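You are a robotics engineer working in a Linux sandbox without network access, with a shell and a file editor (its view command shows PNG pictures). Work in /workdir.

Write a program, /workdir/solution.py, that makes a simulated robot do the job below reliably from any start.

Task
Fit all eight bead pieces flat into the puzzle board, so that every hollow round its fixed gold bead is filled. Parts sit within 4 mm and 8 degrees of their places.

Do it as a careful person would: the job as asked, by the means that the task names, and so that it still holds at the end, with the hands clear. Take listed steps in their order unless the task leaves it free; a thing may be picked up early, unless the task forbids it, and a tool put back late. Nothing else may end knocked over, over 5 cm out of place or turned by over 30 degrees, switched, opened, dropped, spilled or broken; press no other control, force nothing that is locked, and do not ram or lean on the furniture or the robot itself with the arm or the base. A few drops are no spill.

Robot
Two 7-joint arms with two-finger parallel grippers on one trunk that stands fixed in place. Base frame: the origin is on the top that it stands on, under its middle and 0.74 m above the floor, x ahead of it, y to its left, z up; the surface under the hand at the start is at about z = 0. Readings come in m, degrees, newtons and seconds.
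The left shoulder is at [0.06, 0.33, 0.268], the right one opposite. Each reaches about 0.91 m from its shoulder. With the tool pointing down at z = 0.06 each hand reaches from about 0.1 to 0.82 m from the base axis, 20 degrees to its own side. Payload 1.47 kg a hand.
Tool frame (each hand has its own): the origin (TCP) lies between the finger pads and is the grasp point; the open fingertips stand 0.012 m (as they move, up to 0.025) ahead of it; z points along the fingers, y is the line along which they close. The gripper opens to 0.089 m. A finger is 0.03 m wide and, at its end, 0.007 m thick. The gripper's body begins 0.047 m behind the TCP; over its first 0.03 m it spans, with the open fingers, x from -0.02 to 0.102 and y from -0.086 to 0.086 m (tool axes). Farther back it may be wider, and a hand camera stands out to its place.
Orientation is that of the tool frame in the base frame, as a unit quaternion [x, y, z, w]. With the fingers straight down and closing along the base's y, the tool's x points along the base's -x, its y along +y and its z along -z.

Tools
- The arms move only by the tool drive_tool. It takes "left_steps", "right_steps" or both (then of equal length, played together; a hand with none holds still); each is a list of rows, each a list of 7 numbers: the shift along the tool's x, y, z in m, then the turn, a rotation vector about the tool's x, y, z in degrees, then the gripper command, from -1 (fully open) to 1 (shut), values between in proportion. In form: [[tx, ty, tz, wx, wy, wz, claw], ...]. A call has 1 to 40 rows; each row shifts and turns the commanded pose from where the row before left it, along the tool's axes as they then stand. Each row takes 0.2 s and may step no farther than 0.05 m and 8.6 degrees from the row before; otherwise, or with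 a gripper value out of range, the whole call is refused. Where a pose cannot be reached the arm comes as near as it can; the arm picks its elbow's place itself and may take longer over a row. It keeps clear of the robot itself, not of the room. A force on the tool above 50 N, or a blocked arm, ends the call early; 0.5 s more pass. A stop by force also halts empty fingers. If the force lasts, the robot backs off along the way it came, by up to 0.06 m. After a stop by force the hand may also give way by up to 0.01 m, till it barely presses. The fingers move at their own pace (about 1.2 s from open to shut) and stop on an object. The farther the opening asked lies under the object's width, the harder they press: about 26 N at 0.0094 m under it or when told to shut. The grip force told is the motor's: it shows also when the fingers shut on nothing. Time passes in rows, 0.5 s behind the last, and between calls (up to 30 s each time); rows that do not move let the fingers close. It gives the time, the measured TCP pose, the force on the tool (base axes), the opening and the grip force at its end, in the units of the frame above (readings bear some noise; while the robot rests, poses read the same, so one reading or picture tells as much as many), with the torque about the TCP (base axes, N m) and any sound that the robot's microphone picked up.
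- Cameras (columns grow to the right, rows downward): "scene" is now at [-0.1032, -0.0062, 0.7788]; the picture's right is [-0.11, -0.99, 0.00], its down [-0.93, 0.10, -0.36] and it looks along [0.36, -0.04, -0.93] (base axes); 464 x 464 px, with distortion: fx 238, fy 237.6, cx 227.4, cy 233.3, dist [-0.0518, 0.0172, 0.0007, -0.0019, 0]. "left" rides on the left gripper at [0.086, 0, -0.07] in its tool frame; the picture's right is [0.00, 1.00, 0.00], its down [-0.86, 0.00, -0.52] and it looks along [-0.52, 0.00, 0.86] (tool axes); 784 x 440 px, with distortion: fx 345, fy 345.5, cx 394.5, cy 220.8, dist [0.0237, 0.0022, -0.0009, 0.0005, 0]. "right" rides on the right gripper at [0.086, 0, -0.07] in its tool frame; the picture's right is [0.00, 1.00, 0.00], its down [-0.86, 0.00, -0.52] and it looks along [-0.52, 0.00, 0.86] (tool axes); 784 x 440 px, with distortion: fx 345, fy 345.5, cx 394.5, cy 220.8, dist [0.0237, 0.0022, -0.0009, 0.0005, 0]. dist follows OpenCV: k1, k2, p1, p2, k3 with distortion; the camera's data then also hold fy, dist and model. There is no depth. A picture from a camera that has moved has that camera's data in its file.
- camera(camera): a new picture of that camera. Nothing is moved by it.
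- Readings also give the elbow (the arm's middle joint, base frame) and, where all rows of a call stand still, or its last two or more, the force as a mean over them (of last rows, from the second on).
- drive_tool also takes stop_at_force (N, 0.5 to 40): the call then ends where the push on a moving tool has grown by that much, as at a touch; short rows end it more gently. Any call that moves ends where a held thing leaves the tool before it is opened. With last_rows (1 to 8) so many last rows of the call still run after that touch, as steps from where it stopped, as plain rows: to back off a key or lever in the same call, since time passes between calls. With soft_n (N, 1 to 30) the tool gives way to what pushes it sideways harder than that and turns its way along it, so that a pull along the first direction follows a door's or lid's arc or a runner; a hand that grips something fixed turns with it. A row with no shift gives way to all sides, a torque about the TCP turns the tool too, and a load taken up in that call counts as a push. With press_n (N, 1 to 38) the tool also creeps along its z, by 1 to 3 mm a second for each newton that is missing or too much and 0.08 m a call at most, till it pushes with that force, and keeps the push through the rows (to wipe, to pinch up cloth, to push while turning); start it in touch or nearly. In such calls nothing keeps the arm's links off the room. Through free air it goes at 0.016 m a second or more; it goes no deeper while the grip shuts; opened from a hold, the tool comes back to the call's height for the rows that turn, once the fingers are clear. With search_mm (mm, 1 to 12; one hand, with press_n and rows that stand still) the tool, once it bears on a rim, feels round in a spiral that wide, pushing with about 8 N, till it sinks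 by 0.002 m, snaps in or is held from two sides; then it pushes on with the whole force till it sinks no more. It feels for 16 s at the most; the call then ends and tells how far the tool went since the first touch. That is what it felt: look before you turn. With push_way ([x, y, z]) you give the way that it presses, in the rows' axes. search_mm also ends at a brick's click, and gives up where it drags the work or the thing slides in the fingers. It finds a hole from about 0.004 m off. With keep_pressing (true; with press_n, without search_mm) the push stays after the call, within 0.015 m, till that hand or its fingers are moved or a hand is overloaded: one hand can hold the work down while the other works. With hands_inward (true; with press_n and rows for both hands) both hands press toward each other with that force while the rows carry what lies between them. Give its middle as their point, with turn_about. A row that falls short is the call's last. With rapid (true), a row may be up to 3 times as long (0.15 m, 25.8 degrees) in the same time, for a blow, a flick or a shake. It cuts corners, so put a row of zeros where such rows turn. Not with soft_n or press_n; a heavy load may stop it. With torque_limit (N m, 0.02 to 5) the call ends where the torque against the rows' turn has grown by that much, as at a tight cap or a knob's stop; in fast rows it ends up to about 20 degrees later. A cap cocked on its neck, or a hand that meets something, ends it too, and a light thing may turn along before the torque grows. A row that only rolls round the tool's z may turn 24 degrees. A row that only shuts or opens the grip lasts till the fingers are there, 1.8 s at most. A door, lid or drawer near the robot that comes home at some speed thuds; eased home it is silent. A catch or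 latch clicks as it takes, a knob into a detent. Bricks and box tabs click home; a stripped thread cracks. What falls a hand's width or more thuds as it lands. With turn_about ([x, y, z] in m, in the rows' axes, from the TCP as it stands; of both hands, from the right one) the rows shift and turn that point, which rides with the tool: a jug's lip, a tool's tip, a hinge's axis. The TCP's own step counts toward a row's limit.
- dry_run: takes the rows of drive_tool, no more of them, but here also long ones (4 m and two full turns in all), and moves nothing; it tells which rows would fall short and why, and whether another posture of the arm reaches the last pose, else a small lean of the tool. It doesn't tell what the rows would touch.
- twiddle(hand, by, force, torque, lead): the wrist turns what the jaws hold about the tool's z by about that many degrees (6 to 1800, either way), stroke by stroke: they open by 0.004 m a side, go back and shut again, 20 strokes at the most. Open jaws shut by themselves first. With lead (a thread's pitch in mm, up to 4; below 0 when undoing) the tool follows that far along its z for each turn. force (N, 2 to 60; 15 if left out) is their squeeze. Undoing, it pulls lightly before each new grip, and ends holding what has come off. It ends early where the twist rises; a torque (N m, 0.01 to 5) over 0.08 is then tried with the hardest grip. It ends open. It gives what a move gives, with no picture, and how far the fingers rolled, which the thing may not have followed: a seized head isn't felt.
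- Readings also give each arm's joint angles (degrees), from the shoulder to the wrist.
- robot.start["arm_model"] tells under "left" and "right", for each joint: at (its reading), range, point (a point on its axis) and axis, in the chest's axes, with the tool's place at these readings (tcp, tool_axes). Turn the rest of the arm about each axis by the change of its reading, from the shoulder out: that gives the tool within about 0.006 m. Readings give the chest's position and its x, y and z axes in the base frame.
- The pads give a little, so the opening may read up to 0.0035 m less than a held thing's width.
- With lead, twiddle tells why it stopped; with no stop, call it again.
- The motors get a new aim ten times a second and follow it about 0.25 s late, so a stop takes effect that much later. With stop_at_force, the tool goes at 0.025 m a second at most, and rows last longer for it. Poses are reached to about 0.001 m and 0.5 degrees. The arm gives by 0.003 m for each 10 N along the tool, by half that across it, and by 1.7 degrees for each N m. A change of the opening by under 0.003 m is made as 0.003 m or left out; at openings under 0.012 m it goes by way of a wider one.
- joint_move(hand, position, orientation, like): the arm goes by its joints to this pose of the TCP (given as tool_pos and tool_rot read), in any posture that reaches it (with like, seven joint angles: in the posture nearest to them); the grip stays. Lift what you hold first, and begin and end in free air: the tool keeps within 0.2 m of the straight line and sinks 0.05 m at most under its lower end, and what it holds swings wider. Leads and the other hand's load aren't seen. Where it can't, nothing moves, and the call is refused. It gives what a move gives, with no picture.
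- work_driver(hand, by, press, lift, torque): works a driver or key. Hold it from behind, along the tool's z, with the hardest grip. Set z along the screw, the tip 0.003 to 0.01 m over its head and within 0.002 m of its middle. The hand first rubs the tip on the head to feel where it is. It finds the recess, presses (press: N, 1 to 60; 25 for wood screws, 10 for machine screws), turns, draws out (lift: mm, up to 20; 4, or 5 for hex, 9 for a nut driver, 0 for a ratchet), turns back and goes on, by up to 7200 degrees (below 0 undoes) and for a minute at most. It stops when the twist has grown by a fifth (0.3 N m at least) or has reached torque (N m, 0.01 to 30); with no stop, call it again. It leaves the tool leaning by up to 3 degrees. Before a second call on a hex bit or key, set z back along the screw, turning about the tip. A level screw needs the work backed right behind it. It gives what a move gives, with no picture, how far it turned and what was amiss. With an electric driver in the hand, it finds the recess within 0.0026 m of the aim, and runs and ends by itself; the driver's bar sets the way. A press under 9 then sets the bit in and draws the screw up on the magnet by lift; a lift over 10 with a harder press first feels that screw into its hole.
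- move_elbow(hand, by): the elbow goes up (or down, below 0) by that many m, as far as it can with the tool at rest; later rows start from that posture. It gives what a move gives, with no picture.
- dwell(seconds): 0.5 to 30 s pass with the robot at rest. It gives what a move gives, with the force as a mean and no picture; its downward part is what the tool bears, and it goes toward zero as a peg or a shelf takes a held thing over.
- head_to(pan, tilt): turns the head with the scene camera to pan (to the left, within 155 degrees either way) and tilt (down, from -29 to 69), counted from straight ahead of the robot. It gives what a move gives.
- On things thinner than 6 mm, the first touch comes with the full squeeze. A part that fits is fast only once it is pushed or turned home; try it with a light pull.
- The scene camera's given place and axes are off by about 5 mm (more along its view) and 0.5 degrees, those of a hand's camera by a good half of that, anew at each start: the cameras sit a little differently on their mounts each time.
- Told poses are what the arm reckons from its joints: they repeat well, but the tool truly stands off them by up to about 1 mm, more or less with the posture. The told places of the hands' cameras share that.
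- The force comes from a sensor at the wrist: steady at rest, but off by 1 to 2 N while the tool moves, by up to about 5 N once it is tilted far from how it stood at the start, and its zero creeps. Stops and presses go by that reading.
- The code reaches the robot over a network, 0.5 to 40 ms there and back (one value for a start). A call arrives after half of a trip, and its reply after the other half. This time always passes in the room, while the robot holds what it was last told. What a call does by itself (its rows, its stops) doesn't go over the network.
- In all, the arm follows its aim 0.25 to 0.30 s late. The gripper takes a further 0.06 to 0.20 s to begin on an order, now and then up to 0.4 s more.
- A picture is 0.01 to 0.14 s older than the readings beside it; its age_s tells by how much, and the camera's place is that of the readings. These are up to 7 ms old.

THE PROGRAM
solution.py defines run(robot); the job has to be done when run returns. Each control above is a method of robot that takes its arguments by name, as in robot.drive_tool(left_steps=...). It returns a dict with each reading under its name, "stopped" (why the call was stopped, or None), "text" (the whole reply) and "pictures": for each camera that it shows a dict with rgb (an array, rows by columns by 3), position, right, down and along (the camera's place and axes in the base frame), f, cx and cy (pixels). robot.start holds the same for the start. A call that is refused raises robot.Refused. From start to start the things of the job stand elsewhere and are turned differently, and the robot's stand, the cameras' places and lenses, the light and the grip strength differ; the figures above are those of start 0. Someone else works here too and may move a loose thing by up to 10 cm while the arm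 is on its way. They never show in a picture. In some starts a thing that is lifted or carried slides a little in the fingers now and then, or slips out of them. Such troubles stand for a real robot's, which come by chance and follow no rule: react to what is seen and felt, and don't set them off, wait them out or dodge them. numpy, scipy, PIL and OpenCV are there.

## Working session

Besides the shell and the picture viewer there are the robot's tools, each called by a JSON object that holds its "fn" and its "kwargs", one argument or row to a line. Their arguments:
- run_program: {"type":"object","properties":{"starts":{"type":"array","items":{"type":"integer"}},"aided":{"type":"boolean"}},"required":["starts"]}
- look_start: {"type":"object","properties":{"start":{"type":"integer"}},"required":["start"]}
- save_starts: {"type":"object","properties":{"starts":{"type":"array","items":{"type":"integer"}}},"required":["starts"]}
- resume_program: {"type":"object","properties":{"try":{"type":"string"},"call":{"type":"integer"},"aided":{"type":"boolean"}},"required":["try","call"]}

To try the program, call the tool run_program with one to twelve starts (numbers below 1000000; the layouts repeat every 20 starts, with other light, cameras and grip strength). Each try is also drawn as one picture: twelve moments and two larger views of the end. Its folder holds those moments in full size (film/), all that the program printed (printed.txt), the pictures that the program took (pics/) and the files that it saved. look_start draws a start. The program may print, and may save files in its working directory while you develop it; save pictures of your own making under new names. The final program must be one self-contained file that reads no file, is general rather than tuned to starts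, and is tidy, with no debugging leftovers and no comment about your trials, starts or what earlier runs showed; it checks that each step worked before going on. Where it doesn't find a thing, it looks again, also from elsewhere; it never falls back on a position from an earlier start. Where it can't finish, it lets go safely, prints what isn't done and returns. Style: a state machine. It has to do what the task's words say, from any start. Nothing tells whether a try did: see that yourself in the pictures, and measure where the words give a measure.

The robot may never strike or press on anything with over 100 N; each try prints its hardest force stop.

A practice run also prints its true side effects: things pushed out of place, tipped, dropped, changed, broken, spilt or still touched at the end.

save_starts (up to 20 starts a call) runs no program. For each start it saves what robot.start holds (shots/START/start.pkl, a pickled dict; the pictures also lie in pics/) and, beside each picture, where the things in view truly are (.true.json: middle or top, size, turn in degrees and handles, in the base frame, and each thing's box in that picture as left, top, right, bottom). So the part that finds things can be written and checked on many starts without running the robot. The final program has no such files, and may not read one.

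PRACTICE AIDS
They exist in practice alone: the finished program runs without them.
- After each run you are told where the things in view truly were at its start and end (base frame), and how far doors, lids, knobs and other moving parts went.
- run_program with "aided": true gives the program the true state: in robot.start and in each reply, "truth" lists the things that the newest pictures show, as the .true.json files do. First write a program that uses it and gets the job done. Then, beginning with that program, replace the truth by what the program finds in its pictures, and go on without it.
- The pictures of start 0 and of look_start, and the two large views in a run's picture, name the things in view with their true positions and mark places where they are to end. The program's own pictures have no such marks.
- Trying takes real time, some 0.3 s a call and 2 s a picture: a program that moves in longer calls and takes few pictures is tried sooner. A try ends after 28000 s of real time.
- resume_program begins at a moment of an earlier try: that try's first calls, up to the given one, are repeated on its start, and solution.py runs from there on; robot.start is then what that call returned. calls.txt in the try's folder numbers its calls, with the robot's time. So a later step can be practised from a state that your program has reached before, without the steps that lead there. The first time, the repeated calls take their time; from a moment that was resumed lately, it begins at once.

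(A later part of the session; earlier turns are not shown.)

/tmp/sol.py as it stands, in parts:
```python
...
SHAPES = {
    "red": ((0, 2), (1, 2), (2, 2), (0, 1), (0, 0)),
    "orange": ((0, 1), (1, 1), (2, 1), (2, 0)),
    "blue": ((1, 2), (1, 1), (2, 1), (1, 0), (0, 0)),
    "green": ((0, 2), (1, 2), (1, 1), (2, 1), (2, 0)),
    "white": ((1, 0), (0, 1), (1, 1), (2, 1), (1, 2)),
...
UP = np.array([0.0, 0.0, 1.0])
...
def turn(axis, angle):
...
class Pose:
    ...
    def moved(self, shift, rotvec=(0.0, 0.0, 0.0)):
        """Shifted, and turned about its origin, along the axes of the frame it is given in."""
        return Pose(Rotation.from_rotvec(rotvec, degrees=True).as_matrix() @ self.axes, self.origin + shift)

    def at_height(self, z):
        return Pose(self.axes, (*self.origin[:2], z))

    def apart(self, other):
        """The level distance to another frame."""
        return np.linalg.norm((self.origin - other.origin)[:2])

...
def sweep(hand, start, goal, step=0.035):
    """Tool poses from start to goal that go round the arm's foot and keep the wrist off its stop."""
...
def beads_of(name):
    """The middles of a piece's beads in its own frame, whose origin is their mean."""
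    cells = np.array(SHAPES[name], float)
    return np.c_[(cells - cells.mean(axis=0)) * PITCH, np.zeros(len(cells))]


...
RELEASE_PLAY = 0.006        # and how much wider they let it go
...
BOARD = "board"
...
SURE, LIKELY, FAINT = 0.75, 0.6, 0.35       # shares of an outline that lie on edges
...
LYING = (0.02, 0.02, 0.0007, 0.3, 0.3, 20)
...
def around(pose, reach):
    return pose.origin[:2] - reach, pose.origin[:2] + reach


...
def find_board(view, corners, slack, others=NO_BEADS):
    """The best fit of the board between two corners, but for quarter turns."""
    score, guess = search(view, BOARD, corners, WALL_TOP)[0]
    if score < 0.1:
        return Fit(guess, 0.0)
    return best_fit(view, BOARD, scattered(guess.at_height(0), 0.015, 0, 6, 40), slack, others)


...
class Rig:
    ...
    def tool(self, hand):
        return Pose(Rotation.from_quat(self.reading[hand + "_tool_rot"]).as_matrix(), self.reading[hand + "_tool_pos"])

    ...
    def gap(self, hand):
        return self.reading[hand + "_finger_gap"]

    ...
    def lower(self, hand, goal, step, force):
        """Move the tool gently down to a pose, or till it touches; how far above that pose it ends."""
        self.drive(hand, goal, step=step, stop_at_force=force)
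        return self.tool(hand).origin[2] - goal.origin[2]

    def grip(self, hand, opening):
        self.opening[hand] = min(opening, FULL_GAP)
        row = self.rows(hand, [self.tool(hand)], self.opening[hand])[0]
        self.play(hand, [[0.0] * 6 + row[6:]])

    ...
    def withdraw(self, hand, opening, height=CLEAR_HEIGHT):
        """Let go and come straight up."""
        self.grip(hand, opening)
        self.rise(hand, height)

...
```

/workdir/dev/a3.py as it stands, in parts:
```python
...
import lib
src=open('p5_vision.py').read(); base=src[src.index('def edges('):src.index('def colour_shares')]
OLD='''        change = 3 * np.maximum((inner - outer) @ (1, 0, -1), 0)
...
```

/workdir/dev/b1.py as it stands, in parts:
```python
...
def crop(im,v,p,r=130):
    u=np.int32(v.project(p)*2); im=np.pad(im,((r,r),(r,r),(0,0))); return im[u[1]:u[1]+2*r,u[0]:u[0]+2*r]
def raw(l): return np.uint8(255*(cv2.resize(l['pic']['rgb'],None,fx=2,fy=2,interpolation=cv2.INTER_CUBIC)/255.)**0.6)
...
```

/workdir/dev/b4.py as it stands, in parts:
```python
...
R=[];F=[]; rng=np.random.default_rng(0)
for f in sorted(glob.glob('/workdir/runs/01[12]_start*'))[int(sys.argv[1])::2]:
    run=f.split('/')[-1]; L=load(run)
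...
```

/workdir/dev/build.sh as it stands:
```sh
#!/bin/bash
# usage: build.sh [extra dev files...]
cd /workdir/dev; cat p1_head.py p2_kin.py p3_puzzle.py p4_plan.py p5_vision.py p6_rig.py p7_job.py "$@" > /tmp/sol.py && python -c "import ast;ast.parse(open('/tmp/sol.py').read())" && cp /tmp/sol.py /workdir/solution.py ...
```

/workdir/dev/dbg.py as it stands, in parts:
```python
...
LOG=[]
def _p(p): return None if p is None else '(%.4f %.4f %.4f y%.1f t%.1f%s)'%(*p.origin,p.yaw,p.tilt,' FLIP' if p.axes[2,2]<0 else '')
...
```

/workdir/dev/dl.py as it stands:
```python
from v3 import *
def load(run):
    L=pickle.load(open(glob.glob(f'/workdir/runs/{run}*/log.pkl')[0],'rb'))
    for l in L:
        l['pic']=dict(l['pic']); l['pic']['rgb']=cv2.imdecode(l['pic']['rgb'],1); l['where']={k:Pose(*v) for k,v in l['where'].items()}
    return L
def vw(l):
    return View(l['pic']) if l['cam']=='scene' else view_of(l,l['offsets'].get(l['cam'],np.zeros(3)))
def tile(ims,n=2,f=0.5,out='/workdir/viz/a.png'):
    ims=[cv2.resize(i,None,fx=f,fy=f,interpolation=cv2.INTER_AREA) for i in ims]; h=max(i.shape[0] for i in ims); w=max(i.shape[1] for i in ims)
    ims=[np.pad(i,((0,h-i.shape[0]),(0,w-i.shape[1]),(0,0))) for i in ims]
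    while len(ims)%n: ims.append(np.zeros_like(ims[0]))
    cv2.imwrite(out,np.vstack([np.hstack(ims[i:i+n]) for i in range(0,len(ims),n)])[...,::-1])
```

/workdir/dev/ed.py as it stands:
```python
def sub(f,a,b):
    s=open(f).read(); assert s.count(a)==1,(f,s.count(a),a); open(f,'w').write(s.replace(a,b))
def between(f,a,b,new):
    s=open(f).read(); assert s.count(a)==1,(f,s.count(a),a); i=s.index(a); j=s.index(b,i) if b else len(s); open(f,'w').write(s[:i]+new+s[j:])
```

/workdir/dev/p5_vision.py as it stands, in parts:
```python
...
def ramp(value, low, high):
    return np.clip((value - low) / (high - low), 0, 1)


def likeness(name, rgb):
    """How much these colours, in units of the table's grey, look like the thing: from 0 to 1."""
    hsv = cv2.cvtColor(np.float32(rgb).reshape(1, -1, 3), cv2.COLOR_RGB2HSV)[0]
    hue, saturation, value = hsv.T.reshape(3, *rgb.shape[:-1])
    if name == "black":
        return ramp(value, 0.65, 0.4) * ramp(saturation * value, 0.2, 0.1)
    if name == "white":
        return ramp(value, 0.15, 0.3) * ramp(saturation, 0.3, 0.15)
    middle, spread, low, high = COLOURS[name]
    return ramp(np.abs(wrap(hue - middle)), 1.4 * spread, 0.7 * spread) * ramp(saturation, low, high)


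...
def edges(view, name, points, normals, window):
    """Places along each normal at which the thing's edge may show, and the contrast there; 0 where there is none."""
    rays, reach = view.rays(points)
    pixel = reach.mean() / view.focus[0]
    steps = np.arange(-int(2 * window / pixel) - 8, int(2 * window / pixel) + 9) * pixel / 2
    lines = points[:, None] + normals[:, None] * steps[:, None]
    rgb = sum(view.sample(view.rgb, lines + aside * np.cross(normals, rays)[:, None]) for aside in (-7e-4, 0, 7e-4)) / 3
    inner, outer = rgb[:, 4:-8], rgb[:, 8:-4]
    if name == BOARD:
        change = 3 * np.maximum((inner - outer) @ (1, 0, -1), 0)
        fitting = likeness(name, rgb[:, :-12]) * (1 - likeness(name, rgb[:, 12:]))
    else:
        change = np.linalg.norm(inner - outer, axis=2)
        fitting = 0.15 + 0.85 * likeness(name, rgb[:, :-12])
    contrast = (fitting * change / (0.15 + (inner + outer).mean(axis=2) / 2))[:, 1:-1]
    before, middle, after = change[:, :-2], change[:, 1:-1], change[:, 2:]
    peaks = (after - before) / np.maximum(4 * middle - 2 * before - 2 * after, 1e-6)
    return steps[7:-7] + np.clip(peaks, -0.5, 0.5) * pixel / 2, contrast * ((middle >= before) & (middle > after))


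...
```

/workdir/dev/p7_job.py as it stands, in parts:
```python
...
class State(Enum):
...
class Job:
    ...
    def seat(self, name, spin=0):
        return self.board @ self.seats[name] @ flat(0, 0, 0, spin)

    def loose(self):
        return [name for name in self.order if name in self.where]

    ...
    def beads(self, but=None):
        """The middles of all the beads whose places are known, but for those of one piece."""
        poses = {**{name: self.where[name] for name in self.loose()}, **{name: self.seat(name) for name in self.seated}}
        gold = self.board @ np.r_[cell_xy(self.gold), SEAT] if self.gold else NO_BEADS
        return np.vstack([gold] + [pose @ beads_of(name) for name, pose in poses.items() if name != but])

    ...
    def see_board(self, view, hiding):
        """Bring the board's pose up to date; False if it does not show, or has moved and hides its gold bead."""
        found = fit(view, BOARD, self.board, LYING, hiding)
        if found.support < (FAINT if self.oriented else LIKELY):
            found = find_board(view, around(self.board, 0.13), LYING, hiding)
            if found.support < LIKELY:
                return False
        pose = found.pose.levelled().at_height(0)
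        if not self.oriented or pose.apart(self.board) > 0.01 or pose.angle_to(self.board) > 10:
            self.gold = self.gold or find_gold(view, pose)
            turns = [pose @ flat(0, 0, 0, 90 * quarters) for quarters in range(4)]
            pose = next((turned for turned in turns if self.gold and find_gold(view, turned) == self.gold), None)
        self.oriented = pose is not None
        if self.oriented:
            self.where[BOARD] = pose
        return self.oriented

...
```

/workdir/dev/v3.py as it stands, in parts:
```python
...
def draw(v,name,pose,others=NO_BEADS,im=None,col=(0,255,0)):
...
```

```bash
cd /workdir/dev; sed -i "s#01\[12\]_start\*#01[245]_start*#" b4.py; (python b4.py 0 > /tmp/b4a0.txt 2>&1 & python b4.py 1 > /tmp/b4a1.txt 2>&1; wait); cat /tmp/b4a0.txt /tmp/b4a1.txt | cut -c1-900
```

```text
INSPECT 13 sup [0.658  0.832  0.9487] mm [0.6843 1.3059 1.5703] deg [0.1636 0.2042]
CHECK 95 sup [0.8462 0.871  0.9344] mm [0.4395 1.0408 1.6464] deg [0.116  0.4863]
INSERT 97 sup [0.6154 0.6923 0.871 ] mm [0.3754 0.8717 1.6518] deg [0.0787 0.2371]
false guess CHECK [0.0513 0.0635 0.0946 0.1826 0.2592 0.3436]
false guess INSERT [0.     0.0741 0.1176 0.2375 0.3587 0.5   ]
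false guess INSERT refound [0.1943 0.7099 0.875  0.931  0.9344 0.9375]
false guess INSPECT [0.0635 0.0741 0.0889 0.1257 0.17   0.1889]
false guess INSPECT refound [0.9136 0.9481 0.9487 0.9487 0.9487 0.9487]
[]
INSPECT 11 sup [0.9487 0.9487 0.9487] mm [0.8678 1.339  1.4574] deg [0.1395 0.2201]
CHECK 93 sup [0.8462 0.875  0.9344] mm [0.4381 1.1784 1.5429] deg [0.1326 0.3651]
INSERT 94 sup [0.1549 0.6923 0.907 ] mm [0.3845 0.9821 1.7104] deg [0.0829 0.369 ]
false guess CHECK [0.0513 0.0625 0.0946 0.1877 0.255  0.2985]
false guess INSERT [0.     0.0741 0.1297 0.2105 0.2597 0.5114]
false guess INSERT refound [0.3938 0.7978 0.907  0.9312 0.9358 0.9385]
false guess INSPECT [0.0635 0.0695 0.0953 0.1255 0.1313 0.1338]
false guess INSPECT refound [0.9487 0.9487 0.9487 0.9487 0.9487 0.9487]
[('INSERT', np.float64(0.15492866677181197), np.float64(0.8058848103250525), np.float64(0.13796172326674877), '014_start202', 42)]
```

```bash
cd /workdir/dev; mkdir -p old/v15; cp p?_*.py dbg.py old/v15/; python - <<'E'
from ed import *
sub('p5_vision.py','''def likeness(name, rgb):
    """How much these colours, in units of the table's grey, look like the thing: from 0 to 1."""
    hsv = cv2.cvtColor(np.float32(rgb).reshape(1, -1, 3), cv2.COLOR_RGB2HSV)[0]
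    hue, saturation, value = hsv.T.reshape(3, *rgb.shape[:-1])
''','''def hsv(rgb):
    return cv2.cvtColor(np.float32(rgb).reshape(1, -1, 3), cv2.COLOR_RGB2HSV)[0].T.reshape(3, *rgb.shape[:-1])


def likeness(name, rgb):
    """How much these colours, in units of the table's grey, look like the thing: from 0 to 1."""
    hue, saturation, value = hsv(rgb)
''')
sub('p5_vision.py','''        fitting = likeness(name, rgb[:, :-12]) * (1 - likeness(name, rgb[:, 12:]))
''','''        like, saturation = likeness(name, rgb), hsv(rgb)[1]
        paler = ramp(saturation[:, :-12] - saturation[:, 12:], 0.12, 0.22)      # the wood tints its own shadow
        fitting = like[:, :-12] * np.maximum(1 - like[:, 12:], paler)
''')
E
(python b4.py 0 > /tmp/b4a0.txt 2>&1 & python b4.py 1 > /tmp/b4a1.txt 2>&1; wait); cat /tmp/b4a0.txt /tmp/b4a1.txt | cut -c1-900
```

```text
INSPECT 13 sup [0.6361 0.8212 0.9487] mm [0.6843 1.303  1.5703] deg [0.1636 0.2042]
CHECK 95 sup [0.8462 0.875  0.9344] mm [0.4395 1.0408 1.6464] deg [0.1161 0.4863]
INSERT 97 sup [0.6154 0.6923 0.8861] mm [0.371  0.8269 1.6173] deg [0.0787 0.2371]
false guess CHECK [0.0513 0.0707 0.1053 0.1786 0.2497 0.3303]
false guess INSERT [0.     0.0745 0.131  0.2456 0.3585 0.5   ]
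false guess INSERT refound [0.383  0.7121 0.8919 0.931  0.9344 0.9375]
false guess INSPECT [0.0635 0.0742 0.0998 0.1867 0.264  0.2983]
false guess INSPECT refound [0.9445 0.9481 0.9487 0.9487 0.9487 0.9487]
[]
INSPECT 11 sup [0.9487 0.9487 0.9487] mm [0.8678 1.339  1.4574] deg [0.1395 0.2201]
CHECK 93 sup [0.8462 0.875  0.9355] mm [0.4557 1.2438 1.8275] deg [0.1311 0.3651]
INSERT 94 sup [0.6667 0.7417 0.907 ] mm [0.3845 0.9813 1.7102] deg [0.0828 0.3685]
false guess CHECK [0.0513 0.0656 0.1081 0.1946 0.2677 0.3054]
false guess INSERT [0.     0.08   0.1347 0.221  0.2803 0.5625]
false guess INSERT refound [0.5977 0.8    0.907  0.9312 0.9358 0.9385]
false guess INSPECT [0.0635 0.0695 0.1044 0.1477 0.1494 0.1502]
false guess INSPECT refound [0.9487 0.9487 0.9487 0.9487 0.9487 0.9487]
[]
```

```bash
cd /workdir/dev; python - <<'E'
from ed import *
sub('p7_job.py','''        if found.support < (FAINT if self.oriented else LIKELY):
            found = find_board(view, around(self.board, 0.13), LYING, hiding)
            if found.support < LIKELY:
                return False
''','''        if found.support < LIKELY:
            elsewhere = find_board(view, around(self.board, 0.13), LYING, hiding)
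            if elsewhere.support >= LIKELY:
                found = elsewhere
            elif found.support < FAINT or not self.oriented:
                return False
''')
E
cat > chaos.py <<'E'


class Chaos(DevJob):
    KINDS=['drop','drop','dropboard','dropboard','misplace','misplace','moved','board','late']
    COUNT=4
    def setup(self):
        rig=self.rig; self.rng=rng=np.random.default_rng(int(abs(rig.tool('left').origin.sum()+rig.tool('right').origin[2])*1e5)+SEED)
        names=rng.permutation(list(SHAPES))[:self.COUNT]; self.faults={str(n):str(rng.choice(self.KINDS)) for n in names}; print('FAULTS',self.faults)
        drive=rig.drive
        def let_go(hand):
            rig.grip(hand,rig.gap(hand)+0.012); rig.grip(hand,0)
        def faulty(hand,goal,step=0.035,**o):
            e=self.errand; kind=self.faults.get(e and e.name)
            if self.state==State.CARRY and kind in('drop','dropboard') and e.spin is not None:
                del self.faults[e.name]; path=sweep(hand,rig.tool(hand),goal,0.01)
                if kind=='drop': at=path[int(rng.uniform(0,0.9)*len(path))]
                else:
                    near=[p for p in path if p.apart(self.board)<0.085]; at=near[rng.integers(len(near))]
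                drive(hand,at); let_go(hand); print('   FAULT',kind,e.name,_p(at),'#',len(LOG)); return False
            return drive(hand,goal,step,**o)
        rig.drive=faulty
    def insert(self):
        e=self.errand; rig=self.rig; rng=self.rng
        if self.faults.get(e.name)!='misplace': return super().insert()
        del self.faults[e.name]; d=turn('z',rng.uniform(0,360))@(rng.uniform(0.004,0.013),0,0); a=rng.uniform(-15,15)
        home=e.goal.moved(d,(0,0,a))@e.grasp.tool; rig.drive(e.hand,home.at_height(rig.tool(e.hand).origin[2]))
        h=rig.lower(e.hand,home.moved(-0.003*UP),0.001,3)-0.003; rig.withdraw(e.hand,e.grasp.width+RELEASE_PLAY,0.085); self.where[e.name]=e.goal
        print('   FAULT misplace',e.name,np.round(d*1e3),round(a),'h %.1f'%(h*1e3),'#',len(LOG)); return State.CHECK
    def shifted(self,name):
        rng=self.rng
        for _ in range(200):
            p=self.where[name].moved(turn('z',rng.uniform(0,360))@(rng.uniform(0.02,0.1),0,0),(0,0,rng.uniform(-25,25)))
            if name==BOARD: return p
            if cdist(p@beads_of(name),self.beads(but=name)).min()>0.03 and p.apart(self.board)>0.14 and 0.2<p.origin[0]<0.6: return p
        return p
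    def hook(self,state):
        e=self.errand
        if state==State.CHOOSE and self.seats and not self.board_in_doubt and self.loose():
            n=self.loose()[0]
            if self.faults.get(n)=='moved':
                del self.faults[n]; self.where[n]=self.shifted(n); print('   FAULT moved',n,_p(self.where[n]))
        if state==State.PICK and self.faults.get(e.name)=='late':
            del self.faults[e.name]; e.source=self.where[e.name]=self.shifted(e.name); print('   FAULT late',e.name,_p(e.source))
        if state==State.CARRY and self.faults.get(e.name)=='board' and e.spin is not None:
            del self.faults[e.name]; self.where[BOARD]=self.shifted(BOARD); e.goal=self.seat(e.name,e.spin); print('   FAULT board',_p(self.board))
SEED=0
def run(robot):
    try: j=Chaos(robot); j.setup(); j.run()
    except Exception: print(_tb.format_exc())
    _pk.dump(LOG,open('log.pkl','wb'))
E
./build.sh dbg.py chaos.py
```

```text
1614 /workdir/solution.py
```

{"fn": "run_program", "kwargs": {
  "starts": [303,305,307,308,311,318],
  "aided": true
}}

```text
start 303: the program ran to its end; ended at 315 s after 251 calls; force stops 0; side effects: none; picture: runs/016_start303/film.png
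truly, at the start (base frame, m): puzzle board middle [0.224, 0.059, 0.015], turned 107.0 degrees; bead puzzle piece middle [0.253, -0.131, 0.01], turned 74.0 degrees; bead puzzle piece middle [0.494, 0.368, 0.01], turned 154.0 degrees; bead puzzle piece middle [0.114, -0.207, 0.01], turned 162.0 degrees; bead puzzle piece middle [0.25, 0.222, 0.01], turned 127.0 degrees; bead puzzle piece middle [0.49, 0.265, 0.01], turned 141.0 degrees; bead puzzle piece middle [0.509, -0.245, 0.01], turned 94.0 degrees; bead puzzle piece middle [0.399, -0.01, 0.01], turned -87.0 degrees; bead puzzle piece middle [0.469, 0.124, 0.01], turned -172.0 degrees; stock box middle [0.695, 0.586, 0.075], turned -92.0 degrees; stock box middle [0.695, 0.59, 0.025], turned -85.0 degrees
truly, at the end (base frame, m): puzzle board middle [0.224, 0.058, 0.015], turned 107.0 degrees; bead puzzle piece middle [0.204, 0.02, 0.02], turned 107.0 degrees; bead puzzle piece middle [0.176, 0.076, 0.02], turned 108.0 degrees; bead puzzle piece middle [0.223, 0.026, 0.02], turned 106.0 degrees; bead puzzle piece middle [0.205, 0.085, 0.02], turned 107.0 degrees; bead puzzle piece middle [0.231, 0.07, 0.02], turned 107.0 degrees; bead puzzle piece middle [0.275, 0.031, 0.02], turned 107.0 degrees; bead puzzle piece middle [0.266, 0.06, 0.02], turned 107.0 degrees; bead puzzle piece middle [0.251, 0.109, 0.02], turned 106.0 degrees
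FAULTS {'pink': 'dropboard', 'green': 'dropboard', 'black': 'drop', 'blue': 'late'}
    0s #0 SURVEY missing []
    5s #1 CALIBRATE l board p-90 (0,) [ 2.9 -1.1 -2.9]
   16s #4 INSPECT l board p-90 (0,) (0.2232 0.0585 0.0000 y16.9 t0.0) seated 0  
   FAULT drop black (0.4142 0.1088 0.0806 y100.5 t0.1 FLIP) # 8
   19s #5 APPROACH l black p-90 w40 f0.0  pi ca RECOVER (0.3528 0.0507 0.0100 y5.3 t0.0)
   40s #9 APPROACH l black p-90 w40 f0.0  pi ca in ch ok
   FAULT late blue (0.2025 -0.1861 0.0100 y169.5 t0.0)
   62s #15 APPROACH l blue p-60 w34 f1.0  pi
   73s #17 APPROACH l blue p-60 w40 f0.5  (0.1142 -0.2030 0.0100 y162.0 t0.0)
   76s #18 APPROACH l blue p-60 w34 f1.0 RELOC(0.3200 -0.0600 0.0100 y-0.0 t0.0) pi ca SET_DOWN
  104s #22 APPROACH l blue p-60 w40 f0.5  pi ca in ch ok
  129s #28 CALIBRATE r purple p-90 w41 f0.5  [ 1.1 -1.5  0.1]
  144s #31 APPROACH r purple p-90 w41 f0.5  pi ca in ch ok
   FAULT dropboard pink (0.2729 0.0656 0.0802 y-87.9 t0.2 FLIP) # 40
  168s #37 APPROACH r pink p-90 w40 f0.5  pi ca RECOVER (0.2654 0.0591 0.0194 y107.1 t1.7)
  194s #41 INSPECT r board p-90 (0,) (0.2237 0.0583 0.0000 y17.2 t0.0) seated 4  
  197s #42 APPROACH r red p-90 w61 f0.5  pi ca in ch ok
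  219s #48 APPROACH l orange p-90 w40 f0.5  pi ca in ch ok
   FAULT dropboard green (0.2124 0.0961 0.0801 y-163.7 t0.2 FLIP) # 57
  248s #54 APPROACH r green p-90 w40 f0.5  pi ca RECOVER (0.1982 0.0875 0.0199 y107.6 t2.2)
  277s #58 INSPECT r board p-90 (-30,) (0.2232 0.0584 0.0000 y17.2 t0.0) seated 7  
  280s #59 APPROACH l white p-90 w49 f1.0  pi ca in ch ok
  307s #65 INSPECT l board p-90 (-30,) (0.2231 0.0579 0.0000 y17.0 t0.0) seated 8  
Done: all eight pieces are seated in the board.
  311s #66 FINISH end 315s ext 0.509

start 305: the program ran to its end; ended at 364 s after 260 calls; force stops 0; side effects: none; picture: runs/016_start305/film.png
truly, at the start (base frame, m): puzzle board middle [0.32, -0.098, 0.015], turned 8.0 degrees; bead puzzle piece middle [0.468, 0.184, 0.01], turned 94.0 degrees; bead puzzle piece middle [0.278, -0.242, 0.01], turned -163.0 degrees; bead puzzle piece middle [0.267, 0.108, 0.01], turned 147.0 degrees; bead puzzle piece middle [0.522, -0.204, 0.01], turned 151.0 degrees; bead puzzle piece middle [0.196, -0.412, 0.01], turned -117.0 degrees; bead puzzle piece middle [0.295, 0.28, 0.01], turned 131.0 degrees; bead puzzle piece middle [0.16, 0.038, 0.01], turned -5.0 degrees; bead puzzle piece middle [0.161, -0.233, 0.01], turned -88.0 degrees
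truly, at the end (base frame, m): puzzle board middle [0.32, -0.098, 0.015], turned 8.0 degrees; bead puzzle piece middle [0.286, -0.072, 0.02], turned 8.0 degrees; bead puzzle piece middle [0.346, -0.054, 0.02], turned 8.0 degrees; bead puzzle piece middle [0.289, -0.093, 0.02], turned 7.0 degrees; bead puzzle piece middle [0.35, -0.084, 0.02], turned 8.0 degrees; bead puzzle piece middle [0.333, -0.108, 0.02], turned -173.0 degrees; bead puzzle piece middle [0.286, -0.145, 0.02], turned 8.0 degrees; bead puzzle piece middle [0.316, -0.141, 0.02], turned 8.0 degrees; bead puzzle piece middle [0.367, -0.134, 0.02], turned -82.0 degrees
FAULTS {'black': 'drop', 'orange': 'moved', 'blue': 'moved', 'pink': 'misplace'}
    0s #0 SURVEY[cpu 15] missing []
   33s #5 CALIBRATE r board p-90 (0,) [-2.4  0.4  0.1]
   46s #8 INSPECT r board p-90 (0,) (0.3218 -0.0977 0.0000 y7.6 t0.0) seated 0  
   48s #9 CALIBRATE l black p-30 w41 f0.0  [0.9 3.1 1.8]
   FAULT drop black (0.2250 -0.2133 0.0802 y-149.6 t0.1 FLIP) # 15
   66s #12 APPROACH l black p-30 w41 f0.0  pi ca RECOVER (0.1964 -0.2484 0.0099 y81.8 t0.0)
   90s #16 INSPECT l board p-30 (0,) (0.3210 -0.0985 0.0000 y7.7 t0.0) seated 0  
   FAULT moved blue (0.3183 0.0705 0.0100 y173.9 t0.0)
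   95s #17 APPROACH l black p-30 w40 f0.0  pi ca in ch ok
  117s #23 APPROACH l blue p-30 w40 f0.5  (0.2702 0.1112 0.0099 y147.1 t0.0)
  121s #24 APPROACH l blue p-30 w40 f0.5  pi ca in ch ok
  145s #30 APPROACH r purple p-90 w41 f0.5  pi ca in ch ok
   FAULT misplace pink [-1. -4.  0.] -10 h 9.8 # 41
  176s #37 APPROACH r pink p-90 w40 f0.5  pi ca in ch ok
   FAULT moved orange (0.2445 -0.3270 0.0100 y-150.1 t0.0)
  204s #42 APPROACH r red p-90 w61 f0.5  pi ca in ch ok
  230s #48 APPROACH l orange p-30 w20 f0.0  (0.2755 -0.2489 0.0101 y-163.4 t0.0)
  240s #49 APPROACH l orange p-30 w20 f0.0  pi ca in ch ok
  264s #55 APPROACH l green p-30 w40 f0.5  pi ca in ch ok
  295s #61 APPROACH r white p-90 w61 f5.1 RELOC(0.3600 0.0400 0.0100 y90.0 t0.0) pi ca SET_DOWN
  330s #65 APPROACH r white p-90 w61 f1.0  pi ca in ch ok
  354s #71 INSPECT r board p-90 (-30,) (0.3211 -0.0979 0.0000 y7.6 t0.0) seated 8  
Done: all eight pieces are seated in the board.
  360s #72 FINISH end 364s ext 0.552

start 307: the program ran to its end; ended at 317 s after 239 calls; force stops 0; side effects: none; picture: runs/016_start307/film.png
truly, at the start (base frame, m): puzzle board middle [0.273, 0.134, 0.015], turned -66.0 degrees; bead puzzle piece middle [0.167, -0.202, 0.01], turned 150.0 degrees; bead puzzle piece middle [0.435, 0.207, 0.01], turned -1.0 degrees; bead puzzle piece middle [0.301, -0.117, 0.01], turned -68.0 degrees; bead puzzle piece middle [0.459, 0.043, 0.01], turned -147.0 degrees; bead puzzle piece middle [0.594, 0.177, 0.01], turned 28.0 degrees; bead puzzle piece middle [0.506, -0.179, 0.01], turned -128.0 degrees; bead puzzle piece middle [0.328, -0.252, 0.01], turned 118.0 degrees; stock box middle [0.695, 0.536, 0.075], turned -92.0 degrees
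truly, at the end (base frame, m): puzzle board middle [0.273, 0.134, 0.015], turned -66.0 degrees; bead puzzle piece middle [0.288, 0.175, 0.02], turned -65.0 degrees; bead puzzle piece middle [0.324, 0.123, 0.02], turned -65.0 degrees; bead puzzle piece middle [0.27, 0.167, 0.02], turned -65.0 degrees; bead puzzle piece middle [0.296, 0.111, 0.02], turned -66.0 degrees; bead puzzle piece middle [0.268, 0.121, 0.02], turned 24.0 degrees; bead puzzle piece middle [0.219, 0.155, 0.02], turned -66.0 degrees; bead puzzle piece middle [0.232, 0.127, 0.02], turned 114.0 degrees; bead puzzle piece middle [0.253, 0.08, 0.02], turned 25.0 degrees
FAULTS {'blue': 'misplace', 'white': 'drop', 'pink': 'dropboard', 'purple': 'moved'}
    0s #0 SURVEY[cpu 21] missing []
   40s #7 CALIBRATE r board p-90 (0,) [ 1.6  3.2 -4.9]
   52s #10 INSPECT r board p-90 (0,) (0.2744 0.1351 0.0000 y24.1 t0.0) seated 0  
   54s #11 APPROACH r black p-30 w49 f3.3  pi ca in ch ok
   FAULT misplace blue [10.  3.  0.] 10 h 19.7 # 21
   FAULT moved purple (0.5178 -0.2453 0.0100 y-132.7 t0.0)
   94s #17 APPROACH r blue p-30 w41 f0.5  pi ca in ch ok
  117s #22 APPROACH r purple p-30 w41 f0.5  (0.5072 -0.1725 0.0100 y-128.4 t0.0)
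  123s #23 APPROACH r purple p-30 w41 f0.5  pi ca in ch ok
   FAULT dropboard pink (0.2451 0.1128 0.0801 y114.2 t0.3 FLIP) # 33
  145s #30 APPROACH r pink p-30 w40 f0.5  pi ca RECOVER (0.2319 0.1274 0.0208 y112.8 t1.0)
  170s #34 INSPECT r board p-30 (-30,) (0.2743 0.1345 0.0000 y24.0 t0.0) seated 4  
  174s #35 CALIBRATE l red p-60 w61 f0.5  [-3.7  1.6 -0.8]
  187s #38 APPROACH l red p-60 w61 f0.5  pi ca in ch ok
  216s #44 APPROACH l orange p-60 w20 f0.0  pi ca in ch ok
  240s #50 APPROACH l green p-60 w41 f0.5  pi ca in ch ok
   FAULT drop white (0.5346 0.1471 0.0800 y71.9 t0.3 FLIP) # 59
  263s #56 APPROACH l white p-60 w49 f1.0  pi ca RECOVER (0.5442 0.1592 0.0101 y21.8 t0.0)
  287s #60 APPROACH l white p-60 w49 f1.0  pi ca in ch ok
  307s #66 INSPECT l board p-60 (0,) (0.2735 0.1350 0.0000 y24.2 t0.0) seated 8  
Done: all eight pieces are seated in the board.
  312s #67 FINISH end 317s ext 0.508

start 308: the program ran to its end; ended at 217 s after 167 calls; force stops 0; side effects: none; picture: runs/016_start308/film.png
truly, at the start (base frame, m): puzzle board middle [0.467, 0.045, 0.015], turned -124.0 degrees; bead puzzle piece middle [0.188, 0.06, 0.01], turned -117.0 degrees; bead puzzle piece middle [0.269, 0.255, 0.01], turned 86.0 degrees; bead puzzle piece middle [0.294, -0.141, 0.01], turned 27.0 degrees; bead puzzle piece middle [0.415, 0.308, 0.01], turned -162.0 degrees; bead puzzle piece middle [0.289, 0.094, 0.01], turned -115.0 degrees; bead puzzle piece middle [0.204, -0.07, 0.01], turned 166.0 degrees; bead puzzle piece middle [0.288, -0.333, 0.01], turned 124.0 degrees; bead puzzle piece middle [0.202, 0.145, 0.01], turned 172.0 degrees
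truly, at the end (base frame, m): puzzle board middle [0.467, 0.045, 0.015], turned -124.0 degrees; bead puzzle piece middle [0.509, 0.053, 0.02], turned -125.0 degrees; bead puzzle piece middle [0.449, 0.039, 0.023], turned -96.0 degrees; bead puzzle piece middle [0.493, 0.065, 0.02], turned -124.0 degrees; bead puzzle piece middle [0.415, 0.308, 0.01], turned -162.0 degrees; bead puzzle piece middle [0.289, 0.094, 0.01], turned -115.0 degrees; bead puzzle piece middle [0.456, 0.103, 0.02], turned -124.0 degrees; bead puzzle piece middle [0.439, 0.078, 0.02], turned -124.0 degrees; bead puzzle piece middle [0.41, 0.034, 0.02], turned 146.0 degrees
FAULTS {'blue': 'board', 'orange': 'dropboard', 'black': 'board', 'white': 'moved'}
    0s #0 SURVEY missing []
    6s #1 CALIBRATE l board p-90 (0,) [ 0.2  2.  -4.1]
   18s #4 INSPECT l board p-90 (0,) (0.4664 0.0448 0.0000 y55.9 t0.0) seated 0  
   20s #5 CALIBRATE r black p-90 w40 f0.0  [ 1.  -2.5 -3.4]
   FAULT board (0.4865 0.0537 0.0000 y63.1 t0.0)
   35s #8 APPROACH r black p-90 w40 f0.0  pi ca in ch ok
   FAULT board (0.5450 0.0304 0.0000 y59.3 t0.0)
   60s #15 APPROACH r blue p-90 w40 f0.5  pi ca in ch ok
   86s #22 APPROACH r purple p-90 w41 f0.5  pi ca in ch ok
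  110s #28 APPROACH l pink p-30 w40 f0.5  pi ca in ch ok
  140s #34 APPROACH l red p-30 w61 f0.5  pi ca in ch ok
   FAULT dropboard orange (0.4620 0.0295 0.0804 y-138.3 t0.3 FLIP) # 43
  163s #40 APPROACH r orange p-90 w34 f1.0  pi ca RECOVER (0.4532 0.0328 0.0222 y-95.6 t4.1)
  190s #44 INSPECT r board p-90 (0,) (0.4669 0.0451 0.0000 y55.9 t0.0) seated 5 [('orange', '(0.4521 0.0316 0.0205 y-95.5 t4.8)')] 
  194s #45 LOCATE l green p-90 (0,) (0.4115 0.3027 0.0100 y-161.8 t0.0)
  206s #46 LOCATE l white p-90 (0,) (0.2882 0.0942 0.0101 y65.4 t0.0)
Not done: these pieces are not seen seated in the board: orange, green, white
  211s #47 FINISH end 217s ext 0.508

start 311: the program ran to its end; ended at 254 s after 160 calls; force stops 0; side effects: none; picture: runs/016_start311/film.png
truly, at the start (base frame, m): puzzle board middle [0.334, 0.022, 0.015], turned -178.0 degrees; bead puzzle piece middle [0.122, 0.114, 0.01], turned -4.0 degrees; bead puzzle piece middle [0.42, 0.304, 0.01], turned 42.0 degrees; bead puzzle piece middle [0.325, -0.125, 0.01], turned -82.0 degrees; bead puzzle piece middle [0.191, 0.282, 0.01], turned -62.0 degrees; bead puzzle piece middle [0.355, 0.189, 0.01], turned -145.0 degrees; bead puzzle piece middle [0.285, -0.274, 0.01], turned 65.0 degrees; bead puzzle piece middle [0.475, 0.134, 0.01], turned -107.0 degrees; bead puzzle piece middle [0.212, -0.042, 0.01], turned 54.0 degrees
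truly, at the end (base frame, m): 
FAULTS {'orange': 'drop', 'white': 'dropboard', 'green': 'drop', 'black': 'drop'}
    0s #0 SURVEY missing []
    5s #1 CALIBRATE l board p-90 (0,) [ 5.6 -3.3 -7.5]
   17s #4 INSPECT l board p-90 (0,) (0.3354 0.0229 0.0000 y1.8 t0.0) seated 0  
   FAULT drop black (0.2797 0.0391 0.0803 y83.5 t0.2 FLIP) # 8
   19s #5 APPROACH l black p-90 w40 f0.0  pi ca RECOVER (0.2933 0.0414 0.0212 y1.1 t7.4)
   41s #9 INSPECT l board p-90 (-30,) (0.3353 0.0224 0.0000 y1.8 t0.0) seated 0 [('black', '(0.2917 0.0445 0.0170 y4.0 t3.5)')] 
   50s #10 APPROACH l blue p-90 w41 f0.5  pi ca in ch ok
   85s #16 APPROACH l purple p-90 w41 f0.5  pi ca in ch ok
  116s #22 APPROACH l pink p-90 w40 f0.5  pi ca in ch ok
  147s #28 CALIBRATE r red p-90 w61 f0.5  [ 0.2  2.5 -2.3]
  166s #31 APPROACH r red p-90 w61 f0.5  pi ca in ch ok
   FAULT drop orange (0.4127 0.2810 0.0814 y52.0 t0.2 FLIP) # 40
  195s #37 APPROACH l orange p-90 w20 f0.0  pi ca RECOVER (0.4006 0.3041 0.0100 y-176.1 t0.0 FLIP)
  223s #41 LOCATE r green p-30 (-60,) (0.1969 0.2801 0.0100 y-62.1 t0.0)
  236s #42 LOCATE r white p-30 (0,) (0.3556 0.1874 0.0101 y35.2 t0.0)
Not done: these pieces are not seen seated in the board: orange, green, white, black
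  243s #43 FINISH end 254s ext 0.509

start 318: the program ran to its end; ended at 303 s after 238 calls; force stops 0; side effects: none; picture: runs/016_start318/film.png
truly, at the start (base frame, m): puzzle board middle [0.315, 0.034, 0.015], turned 153.0 degrees; bead puzzle piece middle [0.113, 0.214, 0.01], turned 60.0 degrees; bead puzzle piece middle [0.297, -0.218, 0.01], turned -115.0 degrees; bead puzzle piece middle [0.537, 0.175, 0.01], turned -145.0 degrees; bead puzzle piece middle [0.471, -0.124, 0.01], turned 153.0 degrees; bead puzzle piece middle [0.515, -0.259, 0.01], turned -22.0 degrees; bead puzzle piece middle [0.407, 0.199, 0.01], turned -154.0 degrees; bead puzzle piece middle [0.288, 0.359, 0.01], turned -163.0 degrees; bead puzzle piece middle [0.527, 0.084, 0.01], turned 55.0 degrees
truly, at the end (base frame, m): 
FAULTS {'orange': 'drop', 'white': 'board', 'black': 'drop', 'pink': 'drop'}
    0s #0 SURVEY missing []
    5s #1 CALIBRATE l board p-90 (0,) [-0.1  1.1  3.3]
   17s #4 INSPECT l board p-90 (0,) (0.3161 0.0322 0.0000 y63.3 t0.0) seated 0  
   FAULT drop black (0.4882 0.0760 0.0803 y71.0 t0.1 FLIP) # 8
   19s #5 APPROACH l black p-90 w40 f0.0  pi ca RECOVER (0.4898 0.0727 0.0098 y70.3 t0.0)
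   41s #9 APPROACH l black p-90 w40 f0.0  pi ca in ch ok
   62s #15 APPROACH l blue p-90 w61 f0.5  pi ca in ch ok
   89s #21 APPROACH l purple p-90 w41 f0.5  pi ca in ch ok
   FAULT drop pink (0.3324 0.3165 0.0802 y-172.3 t0.2 FLIP) # 30
  112s #27 APPROACH l pink p-90 w40 f0.5  pi ca RECOVER (0.3127 0.2677 0.0099 y-31.0 t0.0 FLIP)
  135s #31 CALIBRATE r red p-60 w20 f0.0 RELOC(0.4400 -0.0200 0.0100 y-0.0 t0.0) [-2.7 -1.5 -2.5]
  152s #34 APPROACH r red p-60 w20 f0.0  pi ca in ch ok
   FAULT drop orange (0.3132 -0.1913 0.0819 y-126.0 t0.1 FLIP) # 43
  182s #40 APPROACH r orange p-60 w20 f0.0  pi ca RECOVER (0.3354 -0.2093 0.0100 y12.0 t0.0 FLIP)
  203s #44 APPROACH r green p-60 w40 f0.5  pi ca in ch ok
   FAULT board (0.3450 -0.0054 0.0000 y85.0 t0.0)
  229s #50 APPROACH r white p-60 w49 f1.0  pi ca RECOVER None SET_DOWN
  262s #54 INSPECT r board p-60 (0,) (0.3131 0.0323 0.0000 y63.7 t0.0) seated 5  
  267s #55 INSPECT r board p-60 (-30,) (0.3131 0.0320 0.0000 y63.8 t0.0) seated 5  
  269s #56 APPROACH r white p-60 w61 f1.0  pi ca in ch ok
Not done: these pieces are not seen seated in the board: orange, pink
  295s #62 FINISH end 303s ext 0.508
```

```bash
cd /workdir/dev; cat > d1.py <<'E'
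from b1 import *
ims=[]
for run,k,n in (('016_start308',43,'orange'),('016_start308',44,'orange'),('016_start311',8,'black'),('016_start311',9,'black')):
    L=load(run); l=L[k]; v=vw(l); P=L[k+1]['where'][n]
    ims+=[crop(raw(l),v,P.origin,190),crop(draw(v,n,P),v,P.origin,190)]
    print([ (t['centre'],t['yaw'],t.get('size')) for t in l['truth'] if np.linalg.norm(np.array(t['centre'])-P.origin)<0.02], l['truth'][0].keys())
tile(ims,4,1.0)
E
python d1.py; python -c "import mujoco" ; python -c "import pybullet"
```

```text
[([0.467, 0.045, 0.015], -124.0, [0.143, 0.143, 0.03]), ([0.449, 0.039, 0.023], -96.0, [0.061, 0.041, 0.02])] dict_keys(['name', 'centre', 'size', 'yaw', 'tilt', 'foot_top_z'])
[([0.449, 0.039, 0.023], -96.0, [0.061, 0.041, 0.02])] dict_keys(['name', 'centre', 'size', 'yaw', 'tilt', 'foot_top_z'])
[([0.292, 0.041, 0.02], 93.0, [0.041, 0.041, 0.02])] dict_keys(['name', 'centre', 'size', 'yaw', 'tilt', 'foot_top_z'])
[([0.292, 0.041, 0.02], 93.0, [0.041, 0.041, 0.02])] dict_keys(['name', 'centre', 'size', 'yaw', 'tilt', 'foot_top_z'])
Traceback (most recent call last):
  File "<string>", line 1, in <module>
    import pybullet
ModuleNotFoundError: No module named 'pybullet'
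```

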